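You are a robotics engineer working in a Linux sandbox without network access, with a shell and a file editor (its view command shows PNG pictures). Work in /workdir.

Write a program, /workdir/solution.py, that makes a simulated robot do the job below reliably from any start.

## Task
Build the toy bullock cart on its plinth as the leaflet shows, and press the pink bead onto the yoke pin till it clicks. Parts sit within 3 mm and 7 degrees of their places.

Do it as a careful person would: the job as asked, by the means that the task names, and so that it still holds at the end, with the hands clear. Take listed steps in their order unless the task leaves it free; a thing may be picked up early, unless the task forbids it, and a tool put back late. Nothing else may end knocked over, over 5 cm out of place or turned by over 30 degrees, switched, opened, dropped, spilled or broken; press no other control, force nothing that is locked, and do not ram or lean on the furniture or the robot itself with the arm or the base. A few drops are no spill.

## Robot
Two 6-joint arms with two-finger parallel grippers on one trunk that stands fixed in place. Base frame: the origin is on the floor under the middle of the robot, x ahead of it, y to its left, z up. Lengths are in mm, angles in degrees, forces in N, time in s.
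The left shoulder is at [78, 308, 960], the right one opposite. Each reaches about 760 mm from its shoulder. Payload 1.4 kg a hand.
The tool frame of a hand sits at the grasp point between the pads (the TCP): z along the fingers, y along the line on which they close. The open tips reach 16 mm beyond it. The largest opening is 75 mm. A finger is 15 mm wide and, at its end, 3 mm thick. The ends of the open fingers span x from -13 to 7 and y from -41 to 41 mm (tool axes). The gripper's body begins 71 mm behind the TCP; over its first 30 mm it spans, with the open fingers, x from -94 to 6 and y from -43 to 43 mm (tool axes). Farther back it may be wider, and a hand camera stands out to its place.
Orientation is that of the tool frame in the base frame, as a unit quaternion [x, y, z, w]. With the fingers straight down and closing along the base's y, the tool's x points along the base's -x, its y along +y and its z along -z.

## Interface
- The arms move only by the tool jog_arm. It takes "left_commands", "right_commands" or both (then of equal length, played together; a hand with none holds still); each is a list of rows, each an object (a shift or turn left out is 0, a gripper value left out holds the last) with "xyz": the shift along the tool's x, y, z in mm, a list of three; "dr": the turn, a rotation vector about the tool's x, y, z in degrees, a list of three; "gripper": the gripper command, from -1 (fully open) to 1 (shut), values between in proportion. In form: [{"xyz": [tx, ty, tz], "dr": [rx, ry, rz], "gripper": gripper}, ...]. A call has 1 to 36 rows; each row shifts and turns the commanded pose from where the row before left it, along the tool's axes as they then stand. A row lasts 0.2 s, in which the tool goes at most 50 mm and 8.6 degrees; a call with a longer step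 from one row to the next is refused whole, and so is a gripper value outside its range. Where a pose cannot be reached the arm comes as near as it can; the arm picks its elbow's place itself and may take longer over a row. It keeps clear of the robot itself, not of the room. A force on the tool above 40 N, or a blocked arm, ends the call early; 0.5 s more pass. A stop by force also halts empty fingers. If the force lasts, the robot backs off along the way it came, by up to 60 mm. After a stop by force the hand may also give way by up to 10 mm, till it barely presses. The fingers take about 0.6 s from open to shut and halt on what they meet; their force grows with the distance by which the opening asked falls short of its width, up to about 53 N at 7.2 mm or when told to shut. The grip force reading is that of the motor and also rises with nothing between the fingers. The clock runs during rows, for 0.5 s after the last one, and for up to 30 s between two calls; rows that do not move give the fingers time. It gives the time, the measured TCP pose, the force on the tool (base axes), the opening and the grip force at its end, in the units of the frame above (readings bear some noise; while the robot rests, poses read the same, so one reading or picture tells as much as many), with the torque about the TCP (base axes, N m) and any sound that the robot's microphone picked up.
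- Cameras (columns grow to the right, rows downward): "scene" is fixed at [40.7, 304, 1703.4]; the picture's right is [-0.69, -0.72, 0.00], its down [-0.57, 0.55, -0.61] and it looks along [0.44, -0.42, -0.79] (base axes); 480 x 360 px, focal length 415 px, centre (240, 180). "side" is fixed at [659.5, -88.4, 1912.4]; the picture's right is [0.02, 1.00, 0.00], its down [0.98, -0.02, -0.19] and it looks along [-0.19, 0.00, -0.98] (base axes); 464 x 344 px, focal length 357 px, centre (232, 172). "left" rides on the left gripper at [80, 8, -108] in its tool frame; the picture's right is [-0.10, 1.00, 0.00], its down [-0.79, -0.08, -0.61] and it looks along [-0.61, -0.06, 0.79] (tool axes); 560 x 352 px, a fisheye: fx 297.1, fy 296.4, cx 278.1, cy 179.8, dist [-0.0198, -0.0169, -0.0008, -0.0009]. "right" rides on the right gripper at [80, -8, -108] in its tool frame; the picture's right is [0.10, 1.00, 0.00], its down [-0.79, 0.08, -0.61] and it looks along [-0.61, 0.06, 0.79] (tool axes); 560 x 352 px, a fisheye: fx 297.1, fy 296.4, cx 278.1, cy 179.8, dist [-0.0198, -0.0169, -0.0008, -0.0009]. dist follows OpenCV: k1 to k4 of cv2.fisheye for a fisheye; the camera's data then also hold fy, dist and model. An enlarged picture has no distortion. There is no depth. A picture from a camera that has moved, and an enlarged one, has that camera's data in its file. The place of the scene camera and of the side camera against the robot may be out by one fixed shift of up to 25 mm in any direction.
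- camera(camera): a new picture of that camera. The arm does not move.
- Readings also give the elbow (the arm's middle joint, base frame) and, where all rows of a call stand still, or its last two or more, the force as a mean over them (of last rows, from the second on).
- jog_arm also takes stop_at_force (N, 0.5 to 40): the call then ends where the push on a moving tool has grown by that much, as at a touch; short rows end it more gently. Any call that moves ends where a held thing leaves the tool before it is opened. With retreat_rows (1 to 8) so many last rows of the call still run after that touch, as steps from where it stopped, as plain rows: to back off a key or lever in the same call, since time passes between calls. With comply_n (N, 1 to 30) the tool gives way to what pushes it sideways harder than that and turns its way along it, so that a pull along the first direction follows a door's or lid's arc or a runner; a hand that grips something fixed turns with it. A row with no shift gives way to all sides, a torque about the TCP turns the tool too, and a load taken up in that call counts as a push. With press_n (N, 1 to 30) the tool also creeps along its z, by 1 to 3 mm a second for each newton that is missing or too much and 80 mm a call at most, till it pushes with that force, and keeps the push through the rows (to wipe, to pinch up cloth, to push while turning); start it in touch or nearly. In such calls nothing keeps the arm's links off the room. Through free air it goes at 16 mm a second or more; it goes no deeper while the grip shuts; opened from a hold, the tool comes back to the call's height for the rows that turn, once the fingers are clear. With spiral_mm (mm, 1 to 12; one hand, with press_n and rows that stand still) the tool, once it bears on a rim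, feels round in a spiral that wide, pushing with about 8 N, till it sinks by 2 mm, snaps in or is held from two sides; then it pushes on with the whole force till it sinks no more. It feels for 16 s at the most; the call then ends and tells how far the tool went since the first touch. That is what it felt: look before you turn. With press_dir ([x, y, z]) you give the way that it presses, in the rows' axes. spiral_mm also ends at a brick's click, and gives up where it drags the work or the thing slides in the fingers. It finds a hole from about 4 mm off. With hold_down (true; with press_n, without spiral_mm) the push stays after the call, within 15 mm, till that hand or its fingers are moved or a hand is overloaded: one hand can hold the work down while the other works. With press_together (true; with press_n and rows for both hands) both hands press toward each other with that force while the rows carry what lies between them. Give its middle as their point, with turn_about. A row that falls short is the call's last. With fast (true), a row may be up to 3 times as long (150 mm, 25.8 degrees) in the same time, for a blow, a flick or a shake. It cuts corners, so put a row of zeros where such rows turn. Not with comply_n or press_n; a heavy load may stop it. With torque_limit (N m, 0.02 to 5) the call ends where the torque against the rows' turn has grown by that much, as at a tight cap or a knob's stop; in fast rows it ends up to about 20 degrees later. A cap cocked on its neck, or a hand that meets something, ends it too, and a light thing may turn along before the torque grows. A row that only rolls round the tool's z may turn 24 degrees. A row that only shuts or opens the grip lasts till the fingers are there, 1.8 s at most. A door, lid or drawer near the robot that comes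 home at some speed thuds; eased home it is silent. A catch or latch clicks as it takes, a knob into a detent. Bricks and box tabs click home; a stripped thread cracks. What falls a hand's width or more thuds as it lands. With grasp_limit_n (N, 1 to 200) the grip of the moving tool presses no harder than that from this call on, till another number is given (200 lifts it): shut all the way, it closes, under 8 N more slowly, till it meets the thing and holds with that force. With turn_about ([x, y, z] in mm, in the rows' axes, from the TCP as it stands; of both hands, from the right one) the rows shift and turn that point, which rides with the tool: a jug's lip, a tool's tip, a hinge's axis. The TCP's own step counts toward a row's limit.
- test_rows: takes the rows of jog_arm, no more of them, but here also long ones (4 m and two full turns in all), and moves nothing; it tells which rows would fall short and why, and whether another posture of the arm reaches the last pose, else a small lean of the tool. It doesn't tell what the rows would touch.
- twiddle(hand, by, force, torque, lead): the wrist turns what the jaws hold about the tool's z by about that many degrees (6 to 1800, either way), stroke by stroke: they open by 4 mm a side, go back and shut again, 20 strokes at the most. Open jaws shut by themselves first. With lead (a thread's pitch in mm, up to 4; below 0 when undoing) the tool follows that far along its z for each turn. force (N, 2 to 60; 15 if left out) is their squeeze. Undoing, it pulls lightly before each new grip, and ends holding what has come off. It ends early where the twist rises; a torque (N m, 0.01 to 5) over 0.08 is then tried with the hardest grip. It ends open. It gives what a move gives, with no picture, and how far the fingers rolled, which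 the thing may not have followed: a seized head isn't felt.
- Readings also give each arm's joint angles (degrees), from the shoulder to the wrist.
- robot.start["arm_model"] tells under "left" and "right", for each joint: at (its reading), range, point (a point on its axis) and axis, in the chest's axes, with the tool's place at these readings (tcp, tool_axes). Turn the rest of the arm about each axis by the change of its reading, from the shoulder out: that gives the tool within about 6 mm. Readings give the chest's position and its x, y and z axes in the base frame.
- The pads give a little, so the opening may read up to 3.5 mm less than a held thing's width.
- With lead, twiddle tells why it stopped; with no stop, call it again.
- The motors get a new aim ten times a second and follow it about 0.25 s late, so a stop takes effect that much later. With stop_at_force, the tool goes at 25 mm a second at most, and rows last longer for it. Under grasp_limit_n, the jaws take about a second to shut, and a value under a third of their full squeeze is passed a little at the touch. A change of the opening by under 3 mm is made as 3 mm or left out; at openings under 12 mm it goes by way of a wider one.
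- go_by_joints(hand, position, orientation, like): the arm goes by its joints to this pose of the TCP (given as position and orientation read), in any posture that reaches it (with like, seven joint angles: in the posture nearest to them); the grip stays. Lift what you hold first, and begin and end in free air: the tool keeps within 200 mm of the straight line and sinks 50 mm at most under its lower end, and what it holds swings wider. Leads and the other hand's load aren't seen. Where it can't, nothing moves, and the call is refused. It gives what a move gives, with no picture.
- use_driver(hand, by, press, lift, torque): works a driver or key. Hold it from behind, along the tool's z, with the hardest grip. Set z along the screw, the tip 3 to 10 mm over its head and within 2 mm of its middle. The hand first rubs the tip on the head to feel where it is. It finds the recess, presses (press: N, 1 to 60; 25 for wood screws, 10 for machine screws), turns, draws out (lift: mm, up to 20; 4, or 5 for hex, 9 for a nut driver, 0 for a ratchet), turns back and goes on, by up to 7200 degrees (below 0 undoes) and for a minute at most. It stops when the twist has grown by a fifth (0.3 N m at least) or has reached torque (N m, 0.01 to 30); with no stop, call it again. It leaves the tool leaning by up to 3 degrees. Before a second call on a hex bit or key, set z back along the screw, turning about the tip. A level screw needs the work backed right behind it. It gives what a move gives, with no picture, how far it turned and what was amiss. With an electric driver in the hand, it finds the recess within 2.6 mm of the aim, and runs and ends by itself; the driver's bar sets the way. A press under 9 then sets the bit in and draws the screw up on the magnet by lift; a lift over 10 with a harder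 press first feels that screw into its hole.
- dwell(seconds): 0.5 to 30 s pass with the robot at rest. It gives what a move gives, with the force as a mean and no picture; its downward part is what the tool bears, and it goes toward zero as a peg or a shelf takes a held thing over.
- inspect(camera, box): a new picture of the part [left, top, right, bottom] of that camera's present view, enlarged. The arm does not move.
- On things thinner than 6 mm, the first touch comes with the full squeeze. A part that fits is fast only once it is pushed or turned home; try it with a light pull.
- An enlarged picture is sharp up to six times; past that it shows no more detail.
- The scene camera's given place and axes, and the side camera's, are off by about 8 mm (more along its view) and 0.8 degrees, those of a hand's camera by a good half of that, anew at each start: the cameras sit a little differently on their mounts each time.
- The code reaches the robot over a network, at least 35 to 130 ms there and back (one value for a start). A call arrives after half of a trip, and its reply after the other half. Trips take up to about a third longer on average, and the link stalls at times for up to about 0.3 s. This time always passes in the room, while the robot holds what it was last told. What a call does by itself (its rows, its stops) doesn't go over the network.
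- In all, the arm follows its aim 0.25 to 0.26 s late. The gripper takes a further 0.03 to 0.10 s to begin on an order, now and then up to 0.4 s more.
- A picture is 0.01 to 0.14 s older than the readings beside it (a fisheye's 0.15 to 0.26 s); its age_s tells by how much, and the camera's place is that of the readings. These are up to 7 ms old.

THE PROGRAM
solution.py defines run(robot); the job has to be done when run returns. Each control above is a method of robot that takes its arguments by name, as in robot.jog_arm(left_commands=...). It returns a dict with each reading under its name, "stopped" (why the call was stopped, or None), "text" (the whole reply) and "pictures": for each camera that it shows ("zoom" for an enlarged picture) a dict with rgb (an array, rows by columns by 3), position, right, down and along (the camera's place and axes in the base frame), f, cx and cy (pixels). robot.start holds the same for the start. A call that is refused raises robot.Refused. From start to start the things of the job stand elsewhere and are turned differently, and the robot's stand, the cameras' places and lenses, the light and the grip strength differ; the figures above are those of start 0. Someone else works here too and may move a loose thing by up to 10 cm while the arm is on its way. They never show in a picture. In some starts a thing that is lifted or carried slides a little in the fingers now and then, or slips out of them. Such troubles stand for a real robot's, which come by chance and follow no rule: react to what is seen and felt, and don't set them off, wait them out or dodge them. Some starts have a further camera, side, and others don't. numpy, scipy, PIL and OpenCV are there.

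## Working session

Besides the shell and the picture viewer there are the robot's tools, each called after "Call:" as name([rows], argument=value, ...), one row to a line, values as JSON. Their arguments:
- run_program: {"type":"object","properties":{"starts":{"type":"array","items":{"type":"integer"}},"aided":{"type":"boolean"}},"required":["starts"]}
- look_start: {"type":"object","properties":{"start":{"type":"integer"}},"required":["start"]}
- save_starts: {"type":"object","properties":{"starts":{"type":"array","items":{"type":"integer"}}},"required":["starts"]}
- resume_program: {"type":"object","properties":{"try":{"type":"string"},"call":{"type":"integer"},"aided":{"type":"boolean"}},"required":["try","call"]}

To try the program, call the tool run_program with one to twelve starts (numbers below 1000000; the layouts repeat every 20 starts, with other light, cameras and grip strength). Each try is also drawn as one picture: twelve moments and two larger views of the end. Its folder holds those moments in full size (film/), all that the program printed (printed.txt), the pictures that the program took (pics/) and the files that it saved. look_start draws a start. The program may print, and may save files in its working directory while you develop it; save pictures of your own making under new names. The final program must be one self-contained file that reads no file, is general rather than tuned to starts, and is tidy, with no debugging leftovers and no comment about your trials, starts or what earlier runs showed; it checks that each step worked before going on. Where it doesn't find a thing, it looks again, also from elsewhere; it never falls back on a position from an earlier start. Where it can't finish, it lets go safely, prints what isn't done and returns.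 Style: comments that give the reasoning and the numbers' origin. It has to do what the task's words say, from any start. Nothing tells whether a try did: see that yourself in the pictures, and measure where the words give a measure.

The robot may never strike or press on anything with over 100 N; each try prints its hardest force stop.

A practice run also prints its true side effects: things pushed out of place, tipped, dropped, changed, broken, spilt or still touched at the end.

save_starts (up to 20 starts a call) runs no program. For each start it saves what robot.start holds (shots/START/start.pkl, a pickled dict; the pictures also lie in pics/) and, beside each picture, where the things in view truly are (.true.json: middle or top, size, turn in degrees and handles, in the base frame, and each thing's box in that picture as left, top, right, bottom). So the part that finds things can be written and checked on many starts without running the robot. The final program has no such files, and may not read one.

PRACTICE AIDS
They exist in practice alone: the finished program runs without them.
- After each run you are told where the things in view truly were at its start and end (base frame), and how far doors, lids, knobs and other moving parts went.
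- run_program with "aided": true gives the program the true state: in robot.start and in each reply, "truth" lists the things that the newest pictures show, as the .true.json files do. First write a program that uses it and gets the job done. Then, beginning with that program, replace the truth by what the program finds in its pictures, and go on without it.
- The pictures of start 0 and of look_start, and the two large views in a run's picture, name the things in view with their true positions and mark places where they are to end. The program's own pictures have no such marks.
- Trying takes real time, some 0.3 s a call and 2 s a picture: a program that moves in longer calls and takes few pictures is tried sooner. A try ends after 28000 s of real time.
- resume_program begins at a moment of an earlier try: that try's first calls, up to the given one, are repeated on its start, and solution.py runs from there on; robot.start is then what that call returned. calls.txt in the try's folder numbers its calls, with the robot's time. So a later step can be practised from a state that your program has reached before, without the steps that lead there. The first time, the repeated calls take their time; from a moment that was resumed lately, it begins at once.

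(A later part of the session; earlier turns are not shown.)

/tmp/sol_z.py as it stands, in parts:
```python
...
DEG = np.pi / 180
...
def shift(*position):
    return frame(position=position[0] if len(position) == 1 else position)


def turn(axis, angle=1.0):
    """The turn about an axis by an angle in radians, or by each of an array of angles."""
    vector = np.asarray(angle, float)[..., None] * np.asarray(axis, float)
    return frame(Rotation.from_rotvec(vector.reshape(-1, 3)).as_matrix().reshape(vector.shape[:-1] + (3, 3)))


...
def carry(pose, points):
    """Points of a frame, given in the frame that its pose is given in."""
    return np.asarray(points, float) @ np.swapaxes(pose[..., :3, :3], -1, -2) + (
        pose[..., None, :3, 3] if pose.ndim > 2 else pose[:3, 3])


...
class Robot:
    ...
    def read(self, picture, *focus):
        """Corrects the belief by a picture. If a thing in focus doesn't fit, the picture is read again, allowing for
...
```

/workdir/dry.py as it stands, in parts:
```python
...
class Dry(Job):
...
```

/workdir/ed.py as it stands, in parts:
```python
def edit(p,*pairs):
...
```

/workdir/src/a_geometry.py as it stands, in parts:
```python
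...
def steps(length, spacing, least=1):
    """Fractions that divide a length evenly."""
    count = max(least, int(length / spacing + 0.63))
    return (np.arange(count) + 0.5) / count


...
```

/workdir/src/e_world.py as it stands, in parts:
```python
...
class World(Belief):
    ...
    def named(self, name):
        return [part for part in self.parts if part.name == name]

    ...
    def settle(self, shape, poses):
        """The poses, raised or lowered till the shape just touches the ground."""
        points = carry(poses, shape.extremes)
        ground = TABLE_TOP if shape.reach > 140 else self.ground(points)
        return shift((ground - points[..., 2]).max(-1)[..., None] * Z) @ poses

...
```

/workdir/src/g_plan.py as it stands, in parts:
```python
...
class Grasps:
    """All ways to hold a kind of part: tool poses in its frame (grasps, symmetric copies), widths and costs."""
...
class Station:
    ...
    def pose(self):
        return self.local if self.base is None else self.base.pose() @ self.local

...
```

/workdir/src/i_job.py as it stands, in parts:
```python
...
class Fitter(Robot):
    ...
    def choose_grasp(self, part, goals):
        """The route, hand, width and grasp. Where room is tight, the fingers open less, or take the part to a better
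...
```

```bash
cd /workdir; cat src/e_world.py; cat dry.py
```

```text
# ---------------------------------------------------------------- the things of the job

class Kind:
    """A shape with the ways in which it comes to rest, each as its own direction that then points up (it may be put
    down in the first few, the steady ones), its number of equal positions about z, and where it can be pinched.
    The makeshift pinches are good only for bringing it to a better place."""

    ROUND = 24

    def __init__(self, shape, rests, steady=1, folds=1, pinches=(), yaws=np.arange(0, 360, 15), flips=(0,), makeshifts=()):
        self.shape, self.pinches, self.makeshifts, self.grasps, self.round = shape, pinches, makeshifts, {}, folds == self.ROUND
        self.copies = np.vstack([turn(Z, np.arange(folds) * 2 * np.pi / folds) @ turn(X, flip * DEG) for flip in flips])
        rests = [inverse(along(up)) if abs(unit(up)[2]) < 1 else turn(X, np.arccos(up[2])) for up in rests]
        turns = [turn(Z, DEG * yaws[:1 if self.round and abs(rest[2, 2]) > 0.999 else None]) @ rest for rest in rests]
        self.turns, self.steady_turns = np.vstack(turns), np.vstack([some[::2] for some in turns[:steady]])


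def lying(degrees):
    """The upward direction of a turned part that lies with its top end raised by that angle."""
    return np.cos(degrees * DEG), 0, np.sin(degrees * DEG)


def pinches_round(axis, point, across, cost=0.0):
    """Pinches (point, line of closing, cost) all round a turned stretch."""
    return [(point, turn(axis, angle * DEG)[:3, :3] @ across, cost) for angle in range(0, 180, 15)]


BY_EDGES = 5     # the cost of such a pinch


def bar_pinches(places, height):
    """A bar is best held by two faces; if the arm can't reach so, two opposite edges will do."""
    return [((x, 0, height / 2), (0, np.cos(angle * DEG), np.sin(angle * DEG)), cost + BY_EDGES * (angle % 90 > 0)) for x, cost in places
            for angle in (0, 90, 12, -12, 22, -22, 32, -32)]


def make_kinds():
    askew, bar, endless, neck = np.arange(-18, 19, 6), [Z, Y, -Y, -Z], Kind.ROUND, unit((24.7, 0, 5.1))

    def turned(shape, rests, steady, *heights):
        """A part that lies close by a tray's side can only be taken aslant or, if it is short, by its ends."""
        aslant = [((0, 0, heights[0][0]), (0, np.cos(angle * DEG), side * np.sin(angle * DEG)), BY_EDGES)
                  for side in (1, -1) for angle in (22, 45, 68)]
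        by_ends = [(shape.middle * Z, way, BY_EDGES) for way in (Z, -Z) if shape.reach < 20]
        return Kind(shape, rests, steady, endless, [((0, 0, z), Y, cost) for z, cost in heights], makeshifts=aslant + by_ends)

    # Of a bullock that lies far off, the arm may reach only the upper edge of the base, and that only aslant.
    by_base = [((-2, 5.5 * side, 3.3), (0, side * np.sin(angle * DEG), np.cos(angle * DEG)), BY_EDGES + angle / 5)
               for side in (1, -1) for angle in (25, 38, 48, 56)]
    return {
        'leaflet': Kind(leaflet_shape(), [Z], yaws=askew),
        'left tray': Kind(left_tray_shape(), [Z], yaws=askew),
        'right tray': Kind(right_tray_shape(), [Z], yaws=askew),
        'plinth': Kind(plinth_shape(), [Z], 1, 1, pinches_round(Z, (BED_X + PEG_X, 0, 61), Y), np.arange(0, 360, 10)),
        'bullock': Kind(bullock_shape(), [Z, Y, -Y, (-0.79, 0, 0.62)], 3, 1,
                        [pinch for x in (-24, -12, -3, 8) for pinch in pinches_round(X, (x, 0, BACK), Y, -min(x + 12, 0) / 8)]
                        + pinches_round(neck, (37, 0, 52.9), Y, 4)[::2] + [((x, y, 3.3), Z, 4) for x in (-2, 30) for y in (-6, 6)]
                        + [((x, y, 21), X if y else Y, 4) for x in (19.9, -24) for y in (-7, 0, 7)], makeshifts=by_base),
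        'bed': Kind(bed_shape(), [(-0.09, 0, 1), Z, -Z], 1, 1, [((x, 0, DECK / 2), Y, 0) for x in (-20, 20)]
                    + [pinch for y in (-46, 46) for pinch in pinches_round(Y, (0, y, AXLE_Z), X, 3)]),
        'wheel': Kind(wheel_shape(), [lying(80), lying(-80), X], 2, endless, [((37, 0, 0), Z, 0)], flips=(0, 180)),
        'linchpin': turned(linchpin_shape(), [lying(0), Z, -Z, lying(22)], 1, (9, 0)),
        'driver': turned(driver_shape(), [lying(0), Z, -Z], 1, (57.5, 0.3), (31, 0), (9, 0.5)),
        'churn': turned(churn_shape(), [lying(-8), Z, -Z, lying(28)], 1, (42.5, 0), (14.5, 0.3)),
        'red stake': turned(stake_shape('red'), [lying(0), Z], 1, (34, 0), (22, 0.2)),
        'yellow stake': turned(stake_shape('yellow'), [lying(0), Z], 1, (34, 0), (22, 0.2)),
        'rail': Kind(rail_shape(), bar, 3, 2, bar_pinches([(0, 0), (10, 0.3), (30, 1)], 8)),
        'yoke': Kind(yoke_shape(), bar, 3, 2, bar_pinches([(12, 0.5), (17, 0), (34, 1)], 6.7)),
        'bead': turned(bead_shape(), [lying(0), Z, lying(78), -Z], 3, (9.5, 0)),
    }


class Thing(Node):
    def __init__(self, world, name):
        self.kind = world.kinds[name]
        super().__init__(world, name, self.kind.shape)
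        self.homes = []         # (tray, pose on it): where such a part is kept
        self.seats = []         # (base, pose on it): where it belongs
        self.checked = True     # false while its pose is only a guess from afar
        self.support = 0.0      # the share of its edges that showed when it was last found
        self.large = self.shape.reach > 140         # plinth, trays and leaflet, which can only stand flat on the table
        self.good = world.GOOD - 0.08 * (name in ('bullock', 'plinth', 'bed'))      # many of their edges are faint
        self.grips = []         # (hand, grasp): how it has been taken so far
        self.must_click = name == 'bead'        # till the click has been heard

    def jolt(self, size):
        """Allows for a push: what lies loose slides and turns; what is held or fitted may tilt, too."""
        if self.parent is None:
            level = 0.03 if self.large else 0.4
            self.loosen(size * np.array([level, level, 1]) * 150 / (60 + self.shape.reach), size * np.array([2.5, 2.5, level]))
        else:
            self.loosen(2.5 * size, 1.2 * size)


class World(Belief):
    """All things on the table, and how they are found in pictures."""

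    def __init__(self):
        super().__init__()
        self.kinds, self.hands = make_kinds(), []
        self.table = Node(self, 'table')
        self.leaflet, self.left_tray, self.right_tray, self.plinth = (
            Thing(self, name) for name in ('leaflet', 'left tray', 'right tray', 'plinth'))

        left, right, across = self.left_tray, self.right_tray, turn(Z, -90 * DEG)
        self.parts = []
        for name, tray, pose in (
                [('bed', left, shift(BED_AT) @ across)]
                + [('wheel', left, shift(place) @ along(X)) for place in WHEELS_AT]
                + [('red stake' if 0 < k < 5 else 'yellow stake', right, shift(place)) for k, place in enumerate(STAKES_AT)]
                + [('rail', right, shift(place) @ across) for place in RAILS_AT] + [('yoke', right, shift(YOKE_AT) @ across)]):
            self.parts.append(Thing(self, name))
            self.parts[-1].homes = [(tray, pose)]
            self.parts[-1].put(tray, pose, 1.5, np.array([1.2, 1.2, 0.4]))
        self.bed, self.racked = self.parts[0], list(self.parts)
        self.plinth_place, self.plinth_stops = np.eye(4), []        # where it is to stand, and where it may on the way
        for name, tray, holes in (('bullock', None, []), ('bullock', None, []), ('driver', right, RIGHT_HOLES),
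                                  ('churn', right, RIGHT_HOLES), ('bead', None, []), ('linchpin', left, LEFT_HOLES),
                                  ('linchpin', left, LEFT_HOLES)):
            self.parts.append(Thing(self, name))
            self.parts[-1].homes = [(tray, shift(*hole, 0)) for hole in holes]

    def named(self, name):
        return [part for part in self.parts if part.name == name]

    def hide(self, thing):
        self.scenery = [other for other in self.scenery if not other.rides_on(thing)]

    def lose(self, thing):
        """A thing that isn't where it was believed to be has no place till it is found again."""
        self.hide(thing)
        thing.hand_over(None)
        thing.checked = False

    def ground(self, points, without=()):
        """The height of what lies under the points: table, tray, plinth or bed."""
        height = np.full(points.shape[:-1], float(TABLE_TOP))
        for slab, half, top in ((self.left_tray, TRAY_HALF, 0), (self.right_tray, TRAY_HALF, 0), (self.plinth, PLINTH_HALF, SLAB),
                                (self.bed, DECK_HALF, DECK)):
            if slab in self.scenery and slab not in without and (slab is not self.bed or slab.parent is not None):
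                height[np.all(abs(carry(inverse(slab.pose()), points)[..., :2]) < half, -1)] = slab.pose()[2, 3] + top
        return height

    def settle(self, shape, poses):
        """The poses, raised or lowered till the shape just touches the ground."""
        points = carry(poses, shape.extremes)
        ground = TABLE_TOP if shape.reach > 140 else self.ground(points)
        return shift((ground - points[..., 2]).max(-1)[..., None] * Z) @ poses

    def overhang(self, thing):
        """How far a loose thing's middle lies beyond all that it could rest on. From one side, a turned part looks
        much the same whether it leans toward the camera or away; only a pose that it can keep is likely."""
        points = carry(thing.pose(), thing.shape.points)
        heights = np.maximum(points[:, 2] - self.ground(points), 0)
        feet = points[heights < heights.min() + 1.5 + 0.15 * thing.shape.reach] - thing.middle()
        return max(0, -(feet[:, :2] @ unit(SPREAD_OUT[::9, :2]).T).max(0).min()) * (thing.parent is None)

    def on_table(self, points, margins):
        """Whether the points lie over the table, at least that far from its near edge and from its sides."""
        low, high = self.table.shape.points.min(0)[:2] + margins, self.table.shape.points.max(0)[:2] - margins
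        points = carry(inverse(self.table.pose()), points)[..., :2]
        return np.all((points > low) & (points < high), -1)

    def see_table(self, pictures):
        """Takes the rectangle round all large blue patches before the robot for the table; its near edge sets the direction."""
        points = []
        for picture in pictures:
            hue = opponent(picture.reduced(2).rgb)[..., 1:]
            blue = cv2.morphologyEx(np.uint8(np.all((hue < (-0.05, -0.07)) & (hue > -0.5), -1)), cv2.MORPH_OPEN, np.ones((5, 5)))
            _, labels, sizes, _ = cv2.connectedComponentsWithStats(blue)
            for label in np.flatnonzero(sizes[1:, 4] > 0.02 * blue.size):
                patch = picture.level_points(2 * np.argwhere(labels == label + 1)[:, ::-1] + 0.5, TABLE_TOP)
                if np.mean(np.all(abs(patch[:, :2] - (600, 0)) < (250, 500), 1)) > 0.1:
                    points.append(patch)
        points = np.vstack(points)
        points = points[(abs(points[:, 0] - 550) < 350) & (abs(points[:, 1]) < 900)]
        poses = shift(0, -50, TABLE_TOP) @ turn(Z, np.arange(-10, 10, 0.5) * DEG)
        points = carry(inverse(poses), points[ConvexHull(points[:, :2]).vertices])
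        best = np.argmax(points[..., 0].min(1))
        (near, right, _), left = points[best].min(0), points[best, :, 1].max()
        self.table.shape = Shape([box('table', (near, near + 900), (right, left), (-1, 0))], 50, 100)
        self.place(self.table, None, poses[best], 0, 0)

    def place(self, thing, parent, local, degrees, mm):
        """Enters a thing as found there, with the parts that are racked on it or fitted to it."""
        thing.put(parent, local, degrees, mm)
        self.hide(thing)
        self.scenery += [thing] + [part for part in self.parts if part is not thing and part.rides_on(thing)]

    def try_out(self, thing, odds, parent, local):
        """Enters a thing at a guessed pose and fits it to the picture. Returns the share of its edges found."""
        picture = odds.picture
        if parent is not None:
            self.place(thing, parent, local, 2, np.array([0.5, 0.5, 0.3]))
        elif thing.large:
            self.place(thing, None, local, np.array([0.1, 0.1, 8]), np.array([40, 40, 0.1]))
        else:
            # Near the edge of a tray it may well lean on that edge.
            uneven = np.ptp(self.ground(thing.shape.reach * SPREAD_OUT + carry(local, thing.shape.middle))) > 0
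            self.place(thing, None, local, np.array([14, 14, 20] if uneven else [4, 4, 20]), np.array([25, 25, 5 if uneven else 1.2]))
        group = [other for other in self.scenery if other.rides_on(thing)]
        pixels = thing.shape.reach * picture.focal / picture.project(thing.middle())[1]
        moved = np.zeros(len(self.spread))
        for size in [size for size in (4, 2) if pixels > 25 * size]:
            moved = self.fit(picture.reduced(size), group, self.spread, moved, [(4, 3, 2.5, 2), (2.5, 2, 1.5)], 150)[0]
        _, self.spread, edges = self.fit(picture, group, self.spread, moved, [(3, 2.5, 2), (2, 1.5, 1.2)], 250)
        return sum(e.support * e.worth.sum() for e in edges) / (sum(e.worth.sum() for e in edges) + 2)

    def find(self, thing, all_odds, allowed, believed=()):
        """Seeks a thing in these pictures, at the allowed points, and enters it if it is there."""
        shape, guesses = thing.shape, []
        for odds in all_odds:
            for seed in odds.seeds(shape, allowed, 2 if thing.large else 5):
                guesses += [(score, odds, None, pose) for score, pose in odds.best_poses(
                    shape, thing.kind.turns, seed, lambda poses: self.settle(shape, poses), 3)]
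            for base, local in [*thing.homes, *thing.seats, *believed]:
                pose = local if base is None else base.pose() @ local
                if (base is None or base in self.scenery) and allowed(carry(pose, shape.middle)):
                    guesses.append((1.2 * odds.score(shape, pose[None], 1)[0], odds, base, local))
        before, best, least = self.remember(), (0, None), 0.12 * np.median([shape.face(way)[2] for way in (50, 100, 150)])
        for score, odds, parent, local in sorted(guesses, key=lambda guess: -guess[0])[:5 if thing.large else 15]:
            if 0.55 * score > best[0]:      # else it could hardly win
                thing.support = support = self.try_out(thing, odds, parent, local)
                merit = odds.score(shape, thing.pose()[None], 0.5)[0] * support ** 3
                DEBUG.append((thing.name, score, support, merit, thing.middle()))
                if support > self.FAIR + 0.05 and merit > least and self.on_table(thing.middle(), (-5, 20)):
                    # Of two poses that fit alike, the one in a rack or seat is the likelier.
                    merit *= max(0.4, 1 - self.overhang(thing) / 8) if parent is None else 1.3
                    if merit > best[0]:
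                        best = merit, self.remember()
                self.restore(before)
        if best[0] > 0:
            self.restore(best[1])
            for odds in all_odds:
                odds.add([other for other in self.scenery if other.rides_on(thing)])
        return best[0] > 0


DEBUG = []
"""kinematic dry run: plans every step of a layout and teleports the parts"""
import sys,time; sys.path.insert(0,'/workdir')
import dev,numpy as np
NS=dev.load(); globals().update(NS); np.set_printoptions(suppress=True,linewidth=200,precision=2,legacy='1.25')
LL=dev.pk('/workdir/layouts'); OUT=[]
NS['log']=lambda *w: OUT.append(' '.join(map(str,w))) if w[0]=='plinth to' else None
KINDS=make_kinds(); NS['make_kinds']=lambda:KINDS
class Stub:
    class Refused(Exception): pass
    def __init__(s,start): s.start=dev.pk('/workdir/shots/%d/start'%start)
class Dry(Job):
    noise=1
    def __init__(s,start):
        super().__init__(Stub(start)); W=s.world; L=LL[start]; s.rng=np.random.default_rng(start); s.moves=0; s.fails=[]; s.total=0
        lo=L['tb'][1]; W.table.shape=Shape([box('table',(lo[0],lo[0]+900),(lo[1],lo[1]+1185),(-1,0))],50,100)
        for k,t in enumerate([W.table,W.leaflet,W.left_tray,W.right_tray,W.plinth]+W.parts):
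            pose=L[k][1] if k in L else shift(600,-400,756)
            if t in W.racked: pass
            else: t.parent=None; t.local=pose
            W.scenery.append(t)
    def locate(s,t): pass
    def survey(s): pass
    def bring(s,part,goals):
        text=''; t0=time.time()
        try:
            for _ in range(5):
                route,hand,width,grasp=s.choose_grasp(part,goals); text+='' if route.spare==14 else ' s%d'%route.spare; tool=part.pose()@grasp; s.moves+=1
                text+=' %s%.0f(%.0f)'%(hand.name[0].upper(),route.cost,angle_between(tool[:3,2],-Z)/DEG); s.total+=route.cost*(_==0)
                hand.stand(hand.joints_for(tool),width-1.3); part.grips.append((hand,grasp))
                err=turn(Y,s.rng.normal()*1.5*DEG*s.noise)@shift(s.rng.normal(size=3)*(1.2,0,1.2)*s.noise)
                part.parent,part.local,hand.held=hand,err@inverse(grasp),part
                try: station,copy=route.put(hand)
                finally: hand.held=None
                tool=station.pose()@copy@inverse(part.local); q=hand.joints_for(tool)
                text+='>%s(%.0f e%.0f)'%('' if goals and station in goals else 'via[%.0f %.0f %.1f]'%(*station.pose()[:2,3],station.pose()[2,2]),angle_between(tool[:3,2],-Z)/DEG,q[2]/DEG)
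                part.must_click=part.must_click and station not in (goals or []); part.parent=station.base; part.local=station.local@copy; hand.stand(s.PARKED*(hand.side,1,1,1,1,1),75)
                if goals is None or station in goals: return station
            raise Trouble('no nearer')
        except Trouble as e:
            text+=' FAIL '+str(e)[:40]; s.fails.append(part.name)
            if goals: part.parent=goals[0].base; part.local=goals[0].local; return goals[0]
            s.world.hide(part)
        finally: OUT.append('%s%s:%s'%(part.name.replace(' stake',''),'*'*(goals is None),text))
    def run(s):
        while True:
            name,step=s.next_step()
            if name=='check': return
            step()
if __name__=='__main__':
    for start in map(int,sys.argv[1:]):
        del OUT[:]; t=time.time(); job=Dry(start); job.run()
        print('==',start,'moves',job.moves,'total %.0f'%job.total,'fails',job.fails,'%.0f s'%(time.time()-t)); print('  ',' | '.join(OUT),flush=True)
```

```bash
cd /workdir; sed -n 272,318p src/i_job.py; cat > /tmp/t4.py <<'E'
import sys; sys.path.insert(0,'/workdir'); sys.argv=['x']
exec(open('/workdir/dry.py').read().split("if __name__")[0])
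job=Dry(9); W=job.world
for name in ('bead','linchpin','driver','bullock'):
    k=W.named(name)[0].kind
    for m in (0,1):
        t=time.time(); g=Grasps(k,k.makeshifts if m else k.pinches); print(name,m,g.tools.shape,'%.1f'%(time.time()-t),flush=True)
part=W.named('bead')[0]
R=turn(Z,0*DEG)@turn(Y,90*DEG); pts=carry(R,part.shape.points)
loc=shift(-140-pts[:,0].max()-0.3,100,0)@R
part.parent=None; part.local=W.settle(part.shape,W.left_tray.pose()@loc)
import cProfile,pstats
pr=cProfile.Profile(); pr.enable()
try:
    print(job.choose_grasp(part,None)[1:3])
except Trouble as e: print(e)
pr.disable(); pstats.Stats(pr).sort_stats('cumtime').print_stats(18)
E
timeout 300 python -u /tmp/t4.py 2>&1 | cut -c1-150
```

```text
        """Grasps a part in a way that leads to one of its goals. Returns the hand and the route."""
        hand, route, width, grasp = self.reach_for(part, goals)
        part.grips.append((hand, grasp))

        def tool(gap=0):
            return part.pose() @ grasp @ shift(-gap * Z)

        def miss():
            return (inverse(hand.pose()) @ tool())[:3, 3]

        part.checked = False
        aside = int(np.linalg.norm(miss()[:2]) > 3)
        hand.slide(*[tool(0.8 * BACK_OFF)] * aside, tool(11), tool(2), pace=[0.5] * (1 + aside) + [GENTLY])
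        for _ in range(3):
            part.jolt(0.3)
            if self.look(hand.camera, near_fingers(hand, part), part).support.get(part, 0) < World.FAIR - 0.05:
                raise Trouble(f'the {part.name} is not between the fingers')
            moved = hand.trim(np.zeros((1, 3)), tool()[None, :3, 3], 1.8)
            if moved < 6 or np.linalg.norm(miss()) < 3.5 < moved == np.inf:
                break
        else:
            raise Trouble(f'the fingers do not get round the {part.name}')
        aside = miss()[1]
        log('  grasp error', miss().round(1), (rotvec(inverse(hand.pose()) @ tool()) / DEG).round(1))
        hand.grip(0)
        log('  width', hand.width)
        if not (width - 4.5 if route.pivot is None else 3) < hand.width < width + 2.5:         # the pads give by up to 3.5 mm
            raise Trouble(f'the fingers closed to {hand.width:.0f} mm on the {part.name}, not to {width:.0f} mm')
        part.hand_over(hand)
        part.local, part.checked, hand.held = shift(-aside * Y) @ part.local, True, part
        part.loosen(3, np.array([0.8, 1, 0.8]))
        return hand, route

    def see_roll(self, hand, pivot):
        """A bar or a base that is pinched aslant may stay so, or roll till its faces lie on the pads."""
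        world, part = self.world, hand.held
        period, sliding = (np.pi, 2.5) if part.name == 'bullock' else (np.pi / 2, 0.7)
        tilt = (np.arctan2(part.local[1, 2], part.local[1, 1]) + (period - np.pi) / 2) % period - period / 2
        picture, before, tries = hand.camera.zoom(near_fingers(hand, part)), world.remember(), []
        for roll in np.linspace(0, tilt, int(abs(tilt) / (8 * DEG)) + 2):
            part.local = shift(pivot) @ turn(part.local[:3, 0], roll) @ shift(-pivot) @ part.local
            part.loosen(3, sliding)
            tries.append((self.read(picture, part).support.get(part, 0), world.remember()))
            log('   roll', round(roll / DEG), 'of', round(tilt / DEG), round(tries[-1][0], 2), 'left', round(np.arctan2(part.local[1, 2], part.local[1, 1]) / DEG, 1))
            world.restore(before)
        world.restore(max(tries, key=lambda one: one[0])[1])

bead 0 (120, 24, 4, 4) 0.0
bead 1 (728, 24, 4, 4) 0.0
linchpin 0 (120, 24, 4, 4) 0.0
linchpin 1 (306, 24, 4, 4) 0.0
driver 0 (358, 24, 4, 4) 0.0
driver 1 (179, 24, 4, 4) 0.0
bullock 0 (1922, 1, 4, 4) 1.4
bullock 1 (196, 1, 4, 4) 0.2
(<Hand object at 0x7f90c56d5a90>, 15.112455236336356)
         969392 function calls (968364 primitive calls) in 13.210 seconds

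   Ordered by: cumulative time
   List reduced from 209 to 18 due to restriction <18>

   ncalls  tottime  percall  cumtime  percall filename:lineno(function)
        1    0.000    0.000   13.210   13.210 /tmp/sol_z.py:2410(choose_grasp)
      486    0.118    0.000   12.614    0.026 /tmp/sol_z.py:1793(table)
      486    0.067    0.000   12.474    0.026 /tmp/sol_z.py:1684(costs)
        2    0.000    0.000   10.245    5.122 /tmp/sol_z.py:1857(pick)
        2    0.003    0.001   10.207    5.103 /tmp/sol_z.py:1833(best)
      488    0.487    0.001    8.543    0.018 /tmp/sol_z.py:1672(crowding)
     1614    0.783    0.000    5.620    0.003 /tmp/sol_z.py:1104(ground)
     1124    3.061    0.003    3.940    0.004 /tmp/sol_z.py:1658(gaps)
        2    0.000    0.000    2.965    1.483 /tmp/sol_z.py:1776(__init__)
    23019    2.342    0.000    2.342    0.000 {method 'reduce' of 'numpy.ufunc' objects}
     6157    2.251    0.000    2.262    0.000 /tmp/sol_z.py:48(carry)
      972    0.081    0.000    1.537    0.002 /tmp/sol_z.py:1695(awkwardness)
     2916    0.008    0.000    1.265    0.000 /tmp/sol_z.py:1338(joints_for)
      488    0.558    0.001    0.897    0.002 /tmp/sol_z.py:1630(hand_balls)
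     2916    0.690    0.000    0.889    0.000 /tmp/sol_z.py:1237(joints_for)
     9527    0.717    0.000    0.717    0.000 {built-in method builtins.abs}
```

```bash
cd /workdir; cat > /tmp/e5.py <<'E'
import sys; sys.path.insert(0,'/workdir')
from ed import edit
edit('g',
("""        if goals is None:       # anywhere out of the way
            spots = self.spots(part.kind.steady_turns)
            self.goals = goals = spots[::len(spots) // 17 + 1]
""","""        self.fair_cost = self.REGRASP + 2       # below this, no way by another place is sought
        if goals is None:       # anywhere out of the way
            spots, self.fair_cost = self.spots(part.kind.steady_turns), 30
            self.goals = goals = [spots[int(step * len(spots))] for step in steps(min(len(spots), 24), 1)]
"""),
("if totals[:len(self.goals)].min() < self.REGRASP + 2:","if totals[:len(self.goals)].min() < self.fair_cost:"))
E
python /tmp/e5.py; grep -n "def steps" -A6 src/a_geometry.py; cat src/f_arm.py
```

```text
132:def steps(length, spacing, least=1):
133-    """Fractions that divide a length evenly."""
134-    count = max(least, int(length / spacing + 0.63))
135-    return (np.arange(count) + 0.5) / count
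136-
137-
138-class Shape:


# ---------------------------------------------------------------- the arms
# Joints: heading, shoulder, elbow, wrist pitch, wrist yaw, roll. The lengths are those of the robot's arm model.

UPPER_ARM, FOREARM, WRIST, TOOL = (0, 0, 264), (-60, 0, 245), (0, 0, 74), (44, 0, 166.3)
JOINT_AXES, LINKS = (Z, Y, Y, Y, -X, Z), ((20, 0, 0), UPPER_ARM, FOREARM, WRIST, (0, 0, 0), TOOL)
# The stops, less a margin. With the elbow straighter than this the hand sways for seconds, unseen by the readings.
LOWEST, HIGHEST = np.array([-120, -60, 36, -85, -80, -115]) * DEG, np.array([120, 110, 165, 85, 80, 115]) * DEG
# Friction makes a joint stop this far short of its command after a sudden step, and after a steady move (measured).
BAND, LAG = np.array([[0.26, 1.2, 0.8, 0.7, 0.6, 0.5], [0.27, 1.2, 0.95, 1.1, 0.62, 0.55]]) * DEG
SCATTER = np.array([0.3, 0.25, 0.2, 0.18, 0.12, 0.1]) * DEG         # of a small turn; the first joint also has play
TICK = 0.1 * DEG        # joints are read in such steps
STIFFNESS = np.array([80, 80, 80, 10, 10, 10]) * 1000.0     # N mm a radian; from how joints lag under a known push
HELD_UP = np.array([2.5, 4.5, 4.5, 4.5, 4, 4]) * DEG        # twice the most that a joint falls short in free air
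OPEN = 75
GENTLY = 0.1        # of the full speed: 24 mm a second, at which a touch on the table stays far under 40 N


def link_poses(side, joints):
    """The frames at the shoulder, elbow, wrist pitch, wrist centre (twice) and TCP."""
    pose, poses = shift(60, 300 * side, 960), []
    for axis, link, angle in zip(JOINT_AXES, LINKS, np.moveaxis(joints, -1, 0)):
        pose = pose @ turn(axis, angle) @ shift(link)
        poses.append(pose)
    return poses


def joints_for(side, poses):
    """The joint angles that give these TCP poses, with the elbow up; NaN beyond the arm's reach."""
    x, y, z = np.moveaxis(poses[..., :3, :3], (-1, -2), (0, 1))
    wrist = TOOL[0] * -x + TOOL[2] * -z + np.moveaxis(poses[..., :3, 3] - (60, 300 * side, 960), -1, 0)
    heading = np.arctan2(wrist[1], wrist[0])
    cos, sin = np.cos(heading), np.sin(heading)
    pitch = np.arctan2(cos * z[0] + sin * z[1], z[2]) % (2 * np.pi)
    yaw = np.arcsin(np.clip(cos * z[1] - sin * z[0], -1, 1))
    roll = np.arctan2(cos * x[1] - sin * x[0], cos * y[1] - sin * y[0])
    out = np.hypot(wrist[0], wrist[1]) - LINKS[0][0] - WRIST[2] * np.sin(pitch)
    up, upper, fore = wrist[2] - WRIST[2] * np.cos(pitch), UPPER_ARM[2], np.linalg.norm(FOREARM)
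    bend = (out ** 2 + up ** 2 - upper ** 2 - fore ** 2) / (2 * upper * fore)
    bend = np.arccos(np.where(abs(bend) < 1, bend, np.nan))
    shoulder = np.arctan2(out, up) - np.arctan2(fore * np.sin(bend), upper + fore * np.cos(bend))
    elbow = bend - np.arctan2(FOREARM[0], FOREARM[2])
    return np.stack([heading, shoulder, elbow, pitch - shoulder - elbow, yaw, roll], -1)


def strain(joints):
    """The cost of a posture: 0 well within the joints' ranges, rising toward their ends, infinite beyond."""
    room = np.minimum(joints - LOWEST, HIGHEST - joints) / DEG
    cost = np.sum(np.clip(1 - room / (10, 10, 22, 12, 20, 14), 0, 1) ** 2, -1)
    return np.where(np.all(room > 0, -1), 4 * cost, np.inf)


def camera_pose(data):
    axes = np.c_[data['right'], data['down'], data['along']]
    return frame(Rotation.from_matrix(axes).as_matrix(), data['position'])


class Camera(Node):
    """A camera; its given place is off by a little that stays the same throughout."""

    def __init__(self, world, robot, name, hand=None):
        super().__init__(world, name)
        self.robot, self.hand, self.lens = robot, hand, robot.start['pictures'][name]
        self.mount = camera_pose(self.lens) if hand is None else inverse(hand.reading) @ camera_pose(self.lens)
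        self.put(hand, self.mount, *((0.8, 16) if hand is None else (0.5, 3.5)))

    def box(self, points):
        """The corners of the part of the camera's view that holds these points, as far as they are in it."""
        lens, size = self.lens, np.array(self.lens['rgb'].shape[1::-1])
        seen = carry(inverse(self.pose()), points)
        off_axis = np.minimum(angle_between(seen, Z), 80 * DEG)[:, None]
        pixels = (lens['cx'], lens['cy']) + lens['f'] * unit(seen[:, :2]) * (off_axis if 'dist' in lens else np.tan(off_axis))
        low, high = np.clip(pixels.min(0), 0, size), np.clip(pixels.max(0), 0, size)
        half = np.maximum((high - low) / 2, size / 12)          # it is sharp up to six times
        middle = np.clip((low + high) / 2, half, size - half)
        return np.array([middle - half, middle + half]).astype(int)

    def zoom(self, points):
        return Picture(self.robot.inspect(camera=self.name, box=self.box(points).ravel().tolist())['pictures']['zoom'], self)

    def preview(self, points):
        """The view that a hand's enlarged picture of these points would have."""
        lens, size = self.lens, np.full(2, self.lens['rgb'].shape[1])
        corners = np.array(list(itertools.product(*(self.box(points) - (lens['cx'], lens['cy'])).T))) / lens['f']
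        corners = unit(corners) * np.tan(np.minimum(np.linalg.norm(corners, axis=1, keepdims=True), 1.1))
        focal = size[0] / np.ptp(corners, axis=0).max()
        return View(self, focal, (size - focal * (corners.min(0) + corners.max(0))) / 2, size)


class Hand(Node):
    """An arm. Its node is the true tool frame: the reading, turned and shifted about the TCP (in base axes) by an
    error of which one part lasts and one part wanders as the arm moves."""

    LASTING, WANDERING = np.repeat([3.5 * DEG, 6], 3), np.repeat([1.1 * DEG, 3.5], 3)
    SETTLE = 2      # rows of rest after a move; before that the hand still swings and pictures lag

    def __init__(self, world, robot, name):
        super().__init__(world, name, size=12)
        self.robot, self.side, self.held = robot, 1 if name == 'left' else -1, None
        self.errors, self.reading = np.zeros(12), None
        world.spread[self.slots, self.slots] = np.diag(np.r_[self.LASTING, self.WANDERING] ** 2)
        self.fingers = [Node(world, 'finger', finger_shape(side), 0) for side in (1, -1)]
        palm = Node(world, 'palm', palm_shape(), 0)
        self.limbs = [Node(world, 'limb', Shape([rod('unknown', -np.array(link), (0, 0, 0), 50)], 30, 30), 0) for link in LINKS[1:4]]
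        for node in self.fingers + [palm]:
            node.parent = self
        self.body = self.fingers + [palm] + self.limbs
        world.scenery += self.body
        world.hands.append(self)
        self.take_in(robot.start)
        self.camera = Camera(world, robot, name, self)
        self.band, self.lag = BAND.copy(), LAG.copy()
        self.lose_aim()

    def motion(self):
        motion = np.zeros((6, len(self.belief.spread)))
        motion[:, self.slots] = np.tile(adjoint(shift(self.local[:3, 3])), 2)
        return motion

    def correct(self, step):
        self.errors = self.errors + step
        self.local = self.true_pose(self.reading)

    def true_pose(self, reading, sign=1):
        """The true pose at a reading, or with sign -1 the reading at a true pose."""
        error = sign * (self.errors[:6] + self.errors[6:])
        return frame(turn(error[:3])[:3, :3] @ reading[..., :3, :3], reading[..., :3, 3] + error[3:])

    def joints_for(self, poses):
        return joints_for(self.side, self.true_pose(poses, -1))

    def wander(self, travel):
        """The wandering error is renewed over some 200 mm of travel."""
        keep, slots, spread = np.exp(-travel / 200), slice(self.slots.start + 6, self.slots.stop), self.belief.spread
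        spread[slots] *= keep
        spread[:, slots] *= keep
        spread[slots, slots] += np.diag(self.WANDERING ** 2 * (1 - keep ** 2))
        self.errors = self.errors * np.repeat([1, keep], 6)

    def stand(self, joints, width):
        """Sets the arm's frames to a posture, a real or an imagined one."""
        poses = link_poses(self.side, joints)
        if self.reading is not None:
            step = inverse(self.reading) @ poses[-1]
            self.wander(np.linalg.norm(step[:3, 3]) + 200 * np.linalg.norm(rotvec(step)))
        self.joints, self.width, self.reading, self.local = joints, width, poses[-1], self.true_pose(poses[-1])
        for finger, side in zip(self.fingers, (1, -1)):
            finger.local = shift(0, side * width / 2, 0)
        for limb, pose in zip(self.limbs, poses[1:]):
            limb.local = pose

    def take_in(self, reply):
        """Takes the pose from the joints' readings; the reading of the pose itself has more noise."""
        heading, shoulder, _, elbow, pitch, yaw, roll = np.array(reply[self.name + '_joint angles']) * DEG
        self.stand(np.array([-self.side * heading, shoulder, elbow, pitch, self.side * (yaw - 90 * DEG), -self.side * roll]),
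                   reply[self.name + '_grip_width'])

    def lose_aim(self):
        """The aim is the posture to which the motors pull. It can't be read, only reckoned from the rows sent (which
        add up to aim + bias) and from where the joints stop. Once the robot has set it by itself, that starts anew."""
        self.aim, self.bias, self.aim_known = self.joints.copy(), np.zeros(6), np.zeros(6, bool)

    def rows(self, aims, paces):
        """Rows that take the aim through these postures, straight in the joints and at such shares of the full speed."""
        joints, self.aim = [self.aim + self.bias], aims[-1]
        for aim, pace in zip(np.add(aims, self.bias), np.broadcast_to(paces, len(aims))):
            for count in itertools.count(1):
                poses = link_poses(self.side, np.linspace(joints[-1], aim, count + 1))[-1]
                moves = inverse(poses[:-1]) @ poses[1:]
                size = max(np.linalg.norm(moves[:, :3, 3], axis=1).max() / 48, np.linalg.norm(rotvec(moves), axis=1).max() / (8.4 * DEG))
                if size < pace:
                    break
            joints += list(np.linspace(joints[-1], aim, count + 1)[1:])
        poses = link_poses(self.side, np.array(joints))[-1]
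        moves = inverse(poses[:-1]) @ poses[1:]
        return [{'xyz': xyz, 'dr': dr} for xyz, dr in zip(moves[:, :3, 3].tolist(), (rotvec(moves) / DEG).tolist())]

    def send(self, rows):
        """Plays rows."""
        for first in range(0, len(rows), 36):
            try:
                reply = self.robot.jog_arm(**{self.name + '_commands': rows[first:first + 36]})
            except self.robot.Refused as refusal:
                self.lose_aim()
                raise Trouble(f'a move was refused: {refusal}')
            if self.held is not None and any(sound in str(reply.get('heard')) for sound in ('snap', 'click')):
                self.held.must_click = False
            stopped = reply['stopped'] or next((key for key in reply if 'out of reach' in key), None)
            if stopped and self.held is not None:
                reply = self.robot.dwell(seconds=0.6)       # if the part is gone, the fingers show it by then
            for hand in self.belief.hands:      # an arm at rest creeps, too
                hand.take_in(reply)
            if stopped:
                self.lose_aim()
            for hand in self.belief.hands:
                hand.check_hold()
            if stopped:
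                raise Trouble(f'a move of the {self.name} arm ended early: {stopped}')

    def check_hold(self):
        """Fingers that lose a part shut all the way."""
        if self.held is not None and self.width < 1.5:
            part, self.held = self.held, None
            part.hand_over(None)
            part.local, part.checked = self.belief.settle(part.shape, part.local), False
            raise Trouble(f'the {part.name} slipped out of the {self.name} hand')

    def relax(self, *rows):
        """Takes the aim back to the joints, so that the arm no longer pushes; then plays these rows."""
        self.send(self.rows([self.joints], 1) + list(rows))

    def go(self, path, pace=1.0, opening=None, free=True):
        """Goes through these postures. Each joint's aim leads by what friction takes in its direction, and by nothing
        where it is to stand; at a slow pace that lead is taken up first, so that the joints start together.
        A free move is one that should touch nothing."""
        aims, last, far = [self.aim], self.joints, np.sum(abs(np.diff([self.joints, *path], axis=0))) > 15 * DEG
        paces = []
        for joints, speed in zip(path, np.broadcast_to(pace, len(path))):
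            change = joints - last
            ways = np.sign(change) * (abs(change) > TICK)
            if speed < 1 and np.any(abs(last + 0.9 * ways * self.band - aims[-1]) > 0.6 * self.band):
                aims.append(last + 0.9 * ways * self.band)
                paces.append(max(speed, 0.4))
            aims.append(joints + ways * self.lag)
            paces.append(speed)
            last = joints
        rows = self.rows(aims[1:], paces) + [{} for _ in range(self.SETTLE if far else 1)]
        if opening is not None:
            rows[0]['gripper'] = 1 - 2 * opening / OPEN
        self.send(rows)
        if free and (self.held is None or not self.held.large):       # under the plinth's weight the arm sags
            if self.aim_known.all() and np.any(abs(last - self.joints) > HELD_UP):
                log('      held up', ((last - self.joints) / DEG).round(1))
                self.relax()
                self.lose_aim()
                raise Trouble(f'something holds the {self.name} arm up')
            known = self.aim_known
            self.learn_friction(self.lag, LAG, ways * (abs(change) > 3 * TICK), last - self.joints, 0.25)
            # A bias that outlasts long moves is a fault in the sum of the rows.
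            self.bias = self.bias * np.where(known, 0.7 if far else 1, 0.1)

    def learn_friction(self, band, usual, ways, miss, gain):
        """A joint that falls short has its aim elsewhere than reckoned, or a wider band. The bias is bounded,
        since it may just as well be a touch that holds the joint back."""
        most = np.where(self.aim_known, 2, 6) * DEG
        bias = np.clip(self.bias + abs(ways) * np.where(self.aim_known, gain, 0.8) * miss, -most, most)
        band[:] = np.clip(band + 0.3 * gain * self.aim_known * ways * miss, 0.7 * usual, 1.4 * usual)
        self.aim, self.bias, self.aim_known = self.aim + self.bias - bias, bias, self.aim_known | (ways != 0)

    def nudge(self, change):
        """Turns some joints a little while friction holds the rest. From rest a joint jumps by half a degree at least,
        so smaller turns are made by a pulse of one row: the drive passes on 0.6 of that, and the joint makes 0.7 of
        what lies beyond its band. Returns False if the joints act as though the hand had met something."""
        start, ways, small = self.joints, np.sign(change), abs(change) < 0.65 * DEG
        change = np.where(small, change, change - 0.15 * DEG * ways)        # going too far would cost more
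        lead = np.where(small, (change / 0.7 + ways * self.band) / 0.6, change + ways * self.band)
        aims = [start + lead, start + ~small * lead, start + ~small * change]
        if np.any(abs(self.aim - start) > 0.5 * self.band):
            aims.insert(0, start)
        self.send(self.rows(aims, 1))
        miss = start + change - self.joints + 0.5 * TICK * ways * (self.joints == start)
        if np.any(self.aim_known & (abs(miss) > 1.3 * DEG + 0.15 * abs(change))):
            log('      nudge blocked', (miss / DEG).round(1))
            self.relax()
            return False
        self.learn_friction(self.band, BAND, ways, miss / np.where(small, 0.7, 1), np.where(small, 0.45, 0.25))
        return True

    def line(self, start, end):
        """Postures along the straight line between two true poses."""
        count = int(np.linalg.norm(end[:3, 3] - start[:3, 3]) / 30) + 1
        shares = np.arange(1, count + 1) / count
        path = self.joints_for(shift(np.outer(shares, end[:3, 3] - start[:3, 3])) @ start @ turn(rotvec(inverse(start) @ end), shares))
        # Planning keeps a margin that may be used up here.
        if not np.all((path > LOWEST - np.array([3, 3, 10, 3, 6, 3]) * DEG) & (path < HIGHEST + 3 * DEG)):
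            raise Trouble(f'the {self.name} arm does not reach')
        return list(path)

    def slide(self, *poses, pace=0.6, **options):
        """Goes to true poses in straight lines, all at one pace or each at its own."""
        lines = list(map(self.line, (self.pose(), *poses), poses))
        self.go(sum(lines, []), np.repeat(np.broadcast_to(pace, len(poses)), [len(line) for line in lines]), **options)

    def withdraw(self, move, pace=0.4):
        """Gets away from a touch by that shift or, where the arm can't do so, by rising from the shoulder."""
        try:
            path = self.line(self.pose(), shift(move) @ self.pose())
        except Trouble:
            path = [self.joints - np.eye(6)[1] * np.linalg.norm(move) / 450]
        self.go(path, pace, free=False)

    def rates(self, points):
        """How points that ride on the tool move as each joint turns (joints, points, 3)."""
        places = carry(self.true_pose(link_poses(self.side, self.joints + 1e-4 * np.eye(7, 6))[-1]), points)
        return (places[:6] - places[6]) / 1e-4

    def leader(self, points, way):
        """The joint that moves these points most nearly along that line, and by how much for each radian."""
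        rates = self.rates(points).mean(1)
        joint = np.argmax(abs(unit(rates[:5]) @ way))
        return joint, rates[joint] @ way

    def fewest_turns(self, points, miss, tolerance, way=None):
        """The change of joints that makes up for the miss of these points best, counting the scatter and the tilt that
        each joint brings. If a way is given, the joint that leads along it is free, and only the miss across it counts."""
        rates, free = self.rates(points), [] if way is None else [self.leader(points, way)[0]]
        if way is not None:     # it matters less that the points arrive together
            rates, miss = (v - 0.6 * ((v - v.mean(-2, keepdims=True)) @ way)[..., None] * way for v in (rates, miss))
        best = (np.inf, None)
        for count in range(4):
            for joints in itertools.combinations([joint for joint in range(6) if joint not in free], count):
                joints, change = list(joints), np.zeros(6)
                change[joints + free] = np.linalg.lstsq(rates[joints + free].reshape(-1, miss.size).T, miss.ravel(), 1e-6)[0]
                left = np.linalg.norm(miss - np.tensordot(change, rates, 1), axis=1).max()
                if count == 0 and left < tolerance:
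                    return change, True
                tilt = np.linalg.norm([change[0], change[1:4].sum(), change[4], 0.4 * change[5]]) / DEG
                scatter = ((SCATTER ** 2 + (0.15 * change) ** 2) * dot(rates, rates).mean(1) + 0.02) @ (abs(change) > TICK / 2)
                cost = left ** 2 + 0.15 * (scatter + tilt ** 2)
                if count and cost < best[0]:
                    best = cost, change
        return best[1], False

    def trim(self, points, targets, tolerance, way=None, gap=0):
        """Brings points that ride on the tool to their targets, step by step and with as few joints as will do,
        while friction holds the others. With a way (outward), they stop about that gap short of the targets, where
        one joint alone can take them on: its path is then free of scatter. Returns how far they were moved (infinite
        after a touch)."""
        start = carry(self.pose(), points)
        for _ in range(6):
            change, done = self.fewest_turns(points, targets - carry(self.pose(), points), tolerance, way)
            if way is not None:
                joint, rate = self.leader(points, way)
                change[joint] += gap / rate
                change[joint] *= not -gap < change[joint] * rate < 0.55 * gap
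                done = done and change[joint] == 0
            log('      trim', (targets - carry(self.pose(), points)).round(1).tolist(), (change / DEG).round(2), done)
            if done:
                break
            if not self.nudge(change * (abs(change) > 0.3 * TICK)):
                return np.inf
        return np.linalg.norm(carry(self.pose(), points) - start, axis=1).max()

    def led_on(self, points, way, distance):
        """The posture in which the leading joint alone has moved these points that far along the way."""
        joint, rate = self.leader(points, way)
        return self.joints + np.eye(6)[joint] * distance / rate

    def stab(self, points, targets, way, depth):
        """Takes the points on by the leading joint alone till they are 3 mm past the targets, then straight on."""
        entered = self.led_on(points, way, np.mean((targets - carry(self.pose(), points)) @ way) - 3)
        pose = self.true_pose(link_poses(self.side, entered)[-1])
        end = shift(np.mean(targets - carry(pose, points), 0) - depth * way) @ pose
        self.go([entered] + self.line(pose, end), GENTLY, free=False)

    def bear(self, point, loads):
        """Bears on what the hand touches with each load in turn: a force (N) at that point of the tool and a torque
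        (N mm) about it, in base axes. The wrist is so soft that an aim which merely lay beyond the touch would bend it;
        instead each joint's aim leads by its share of the load."""
        tools = self.true_pose(link_poses(self.side, self.joints + 1e-4 * np.eye(7, 6))[-1]) @ shift(point)
        rates = np.c_[tools[:6, :3, 3] - tools[6, :3, 3], rotvec(tools[:6] @ inverse(tools[6]))] / 1e-4
        leads = np.asarray(loads) @ rates.T / STIFFNESS
        leads += self.band * np.clip(3 * leads / self.band, -1, 1)
        self.send(self.rows(list(self.joints + leads), 0.35) + [{}])

    def grip(self, opening):
        self.relax({'gripper': 1 - 2 * opening / OPEN}, {})
```

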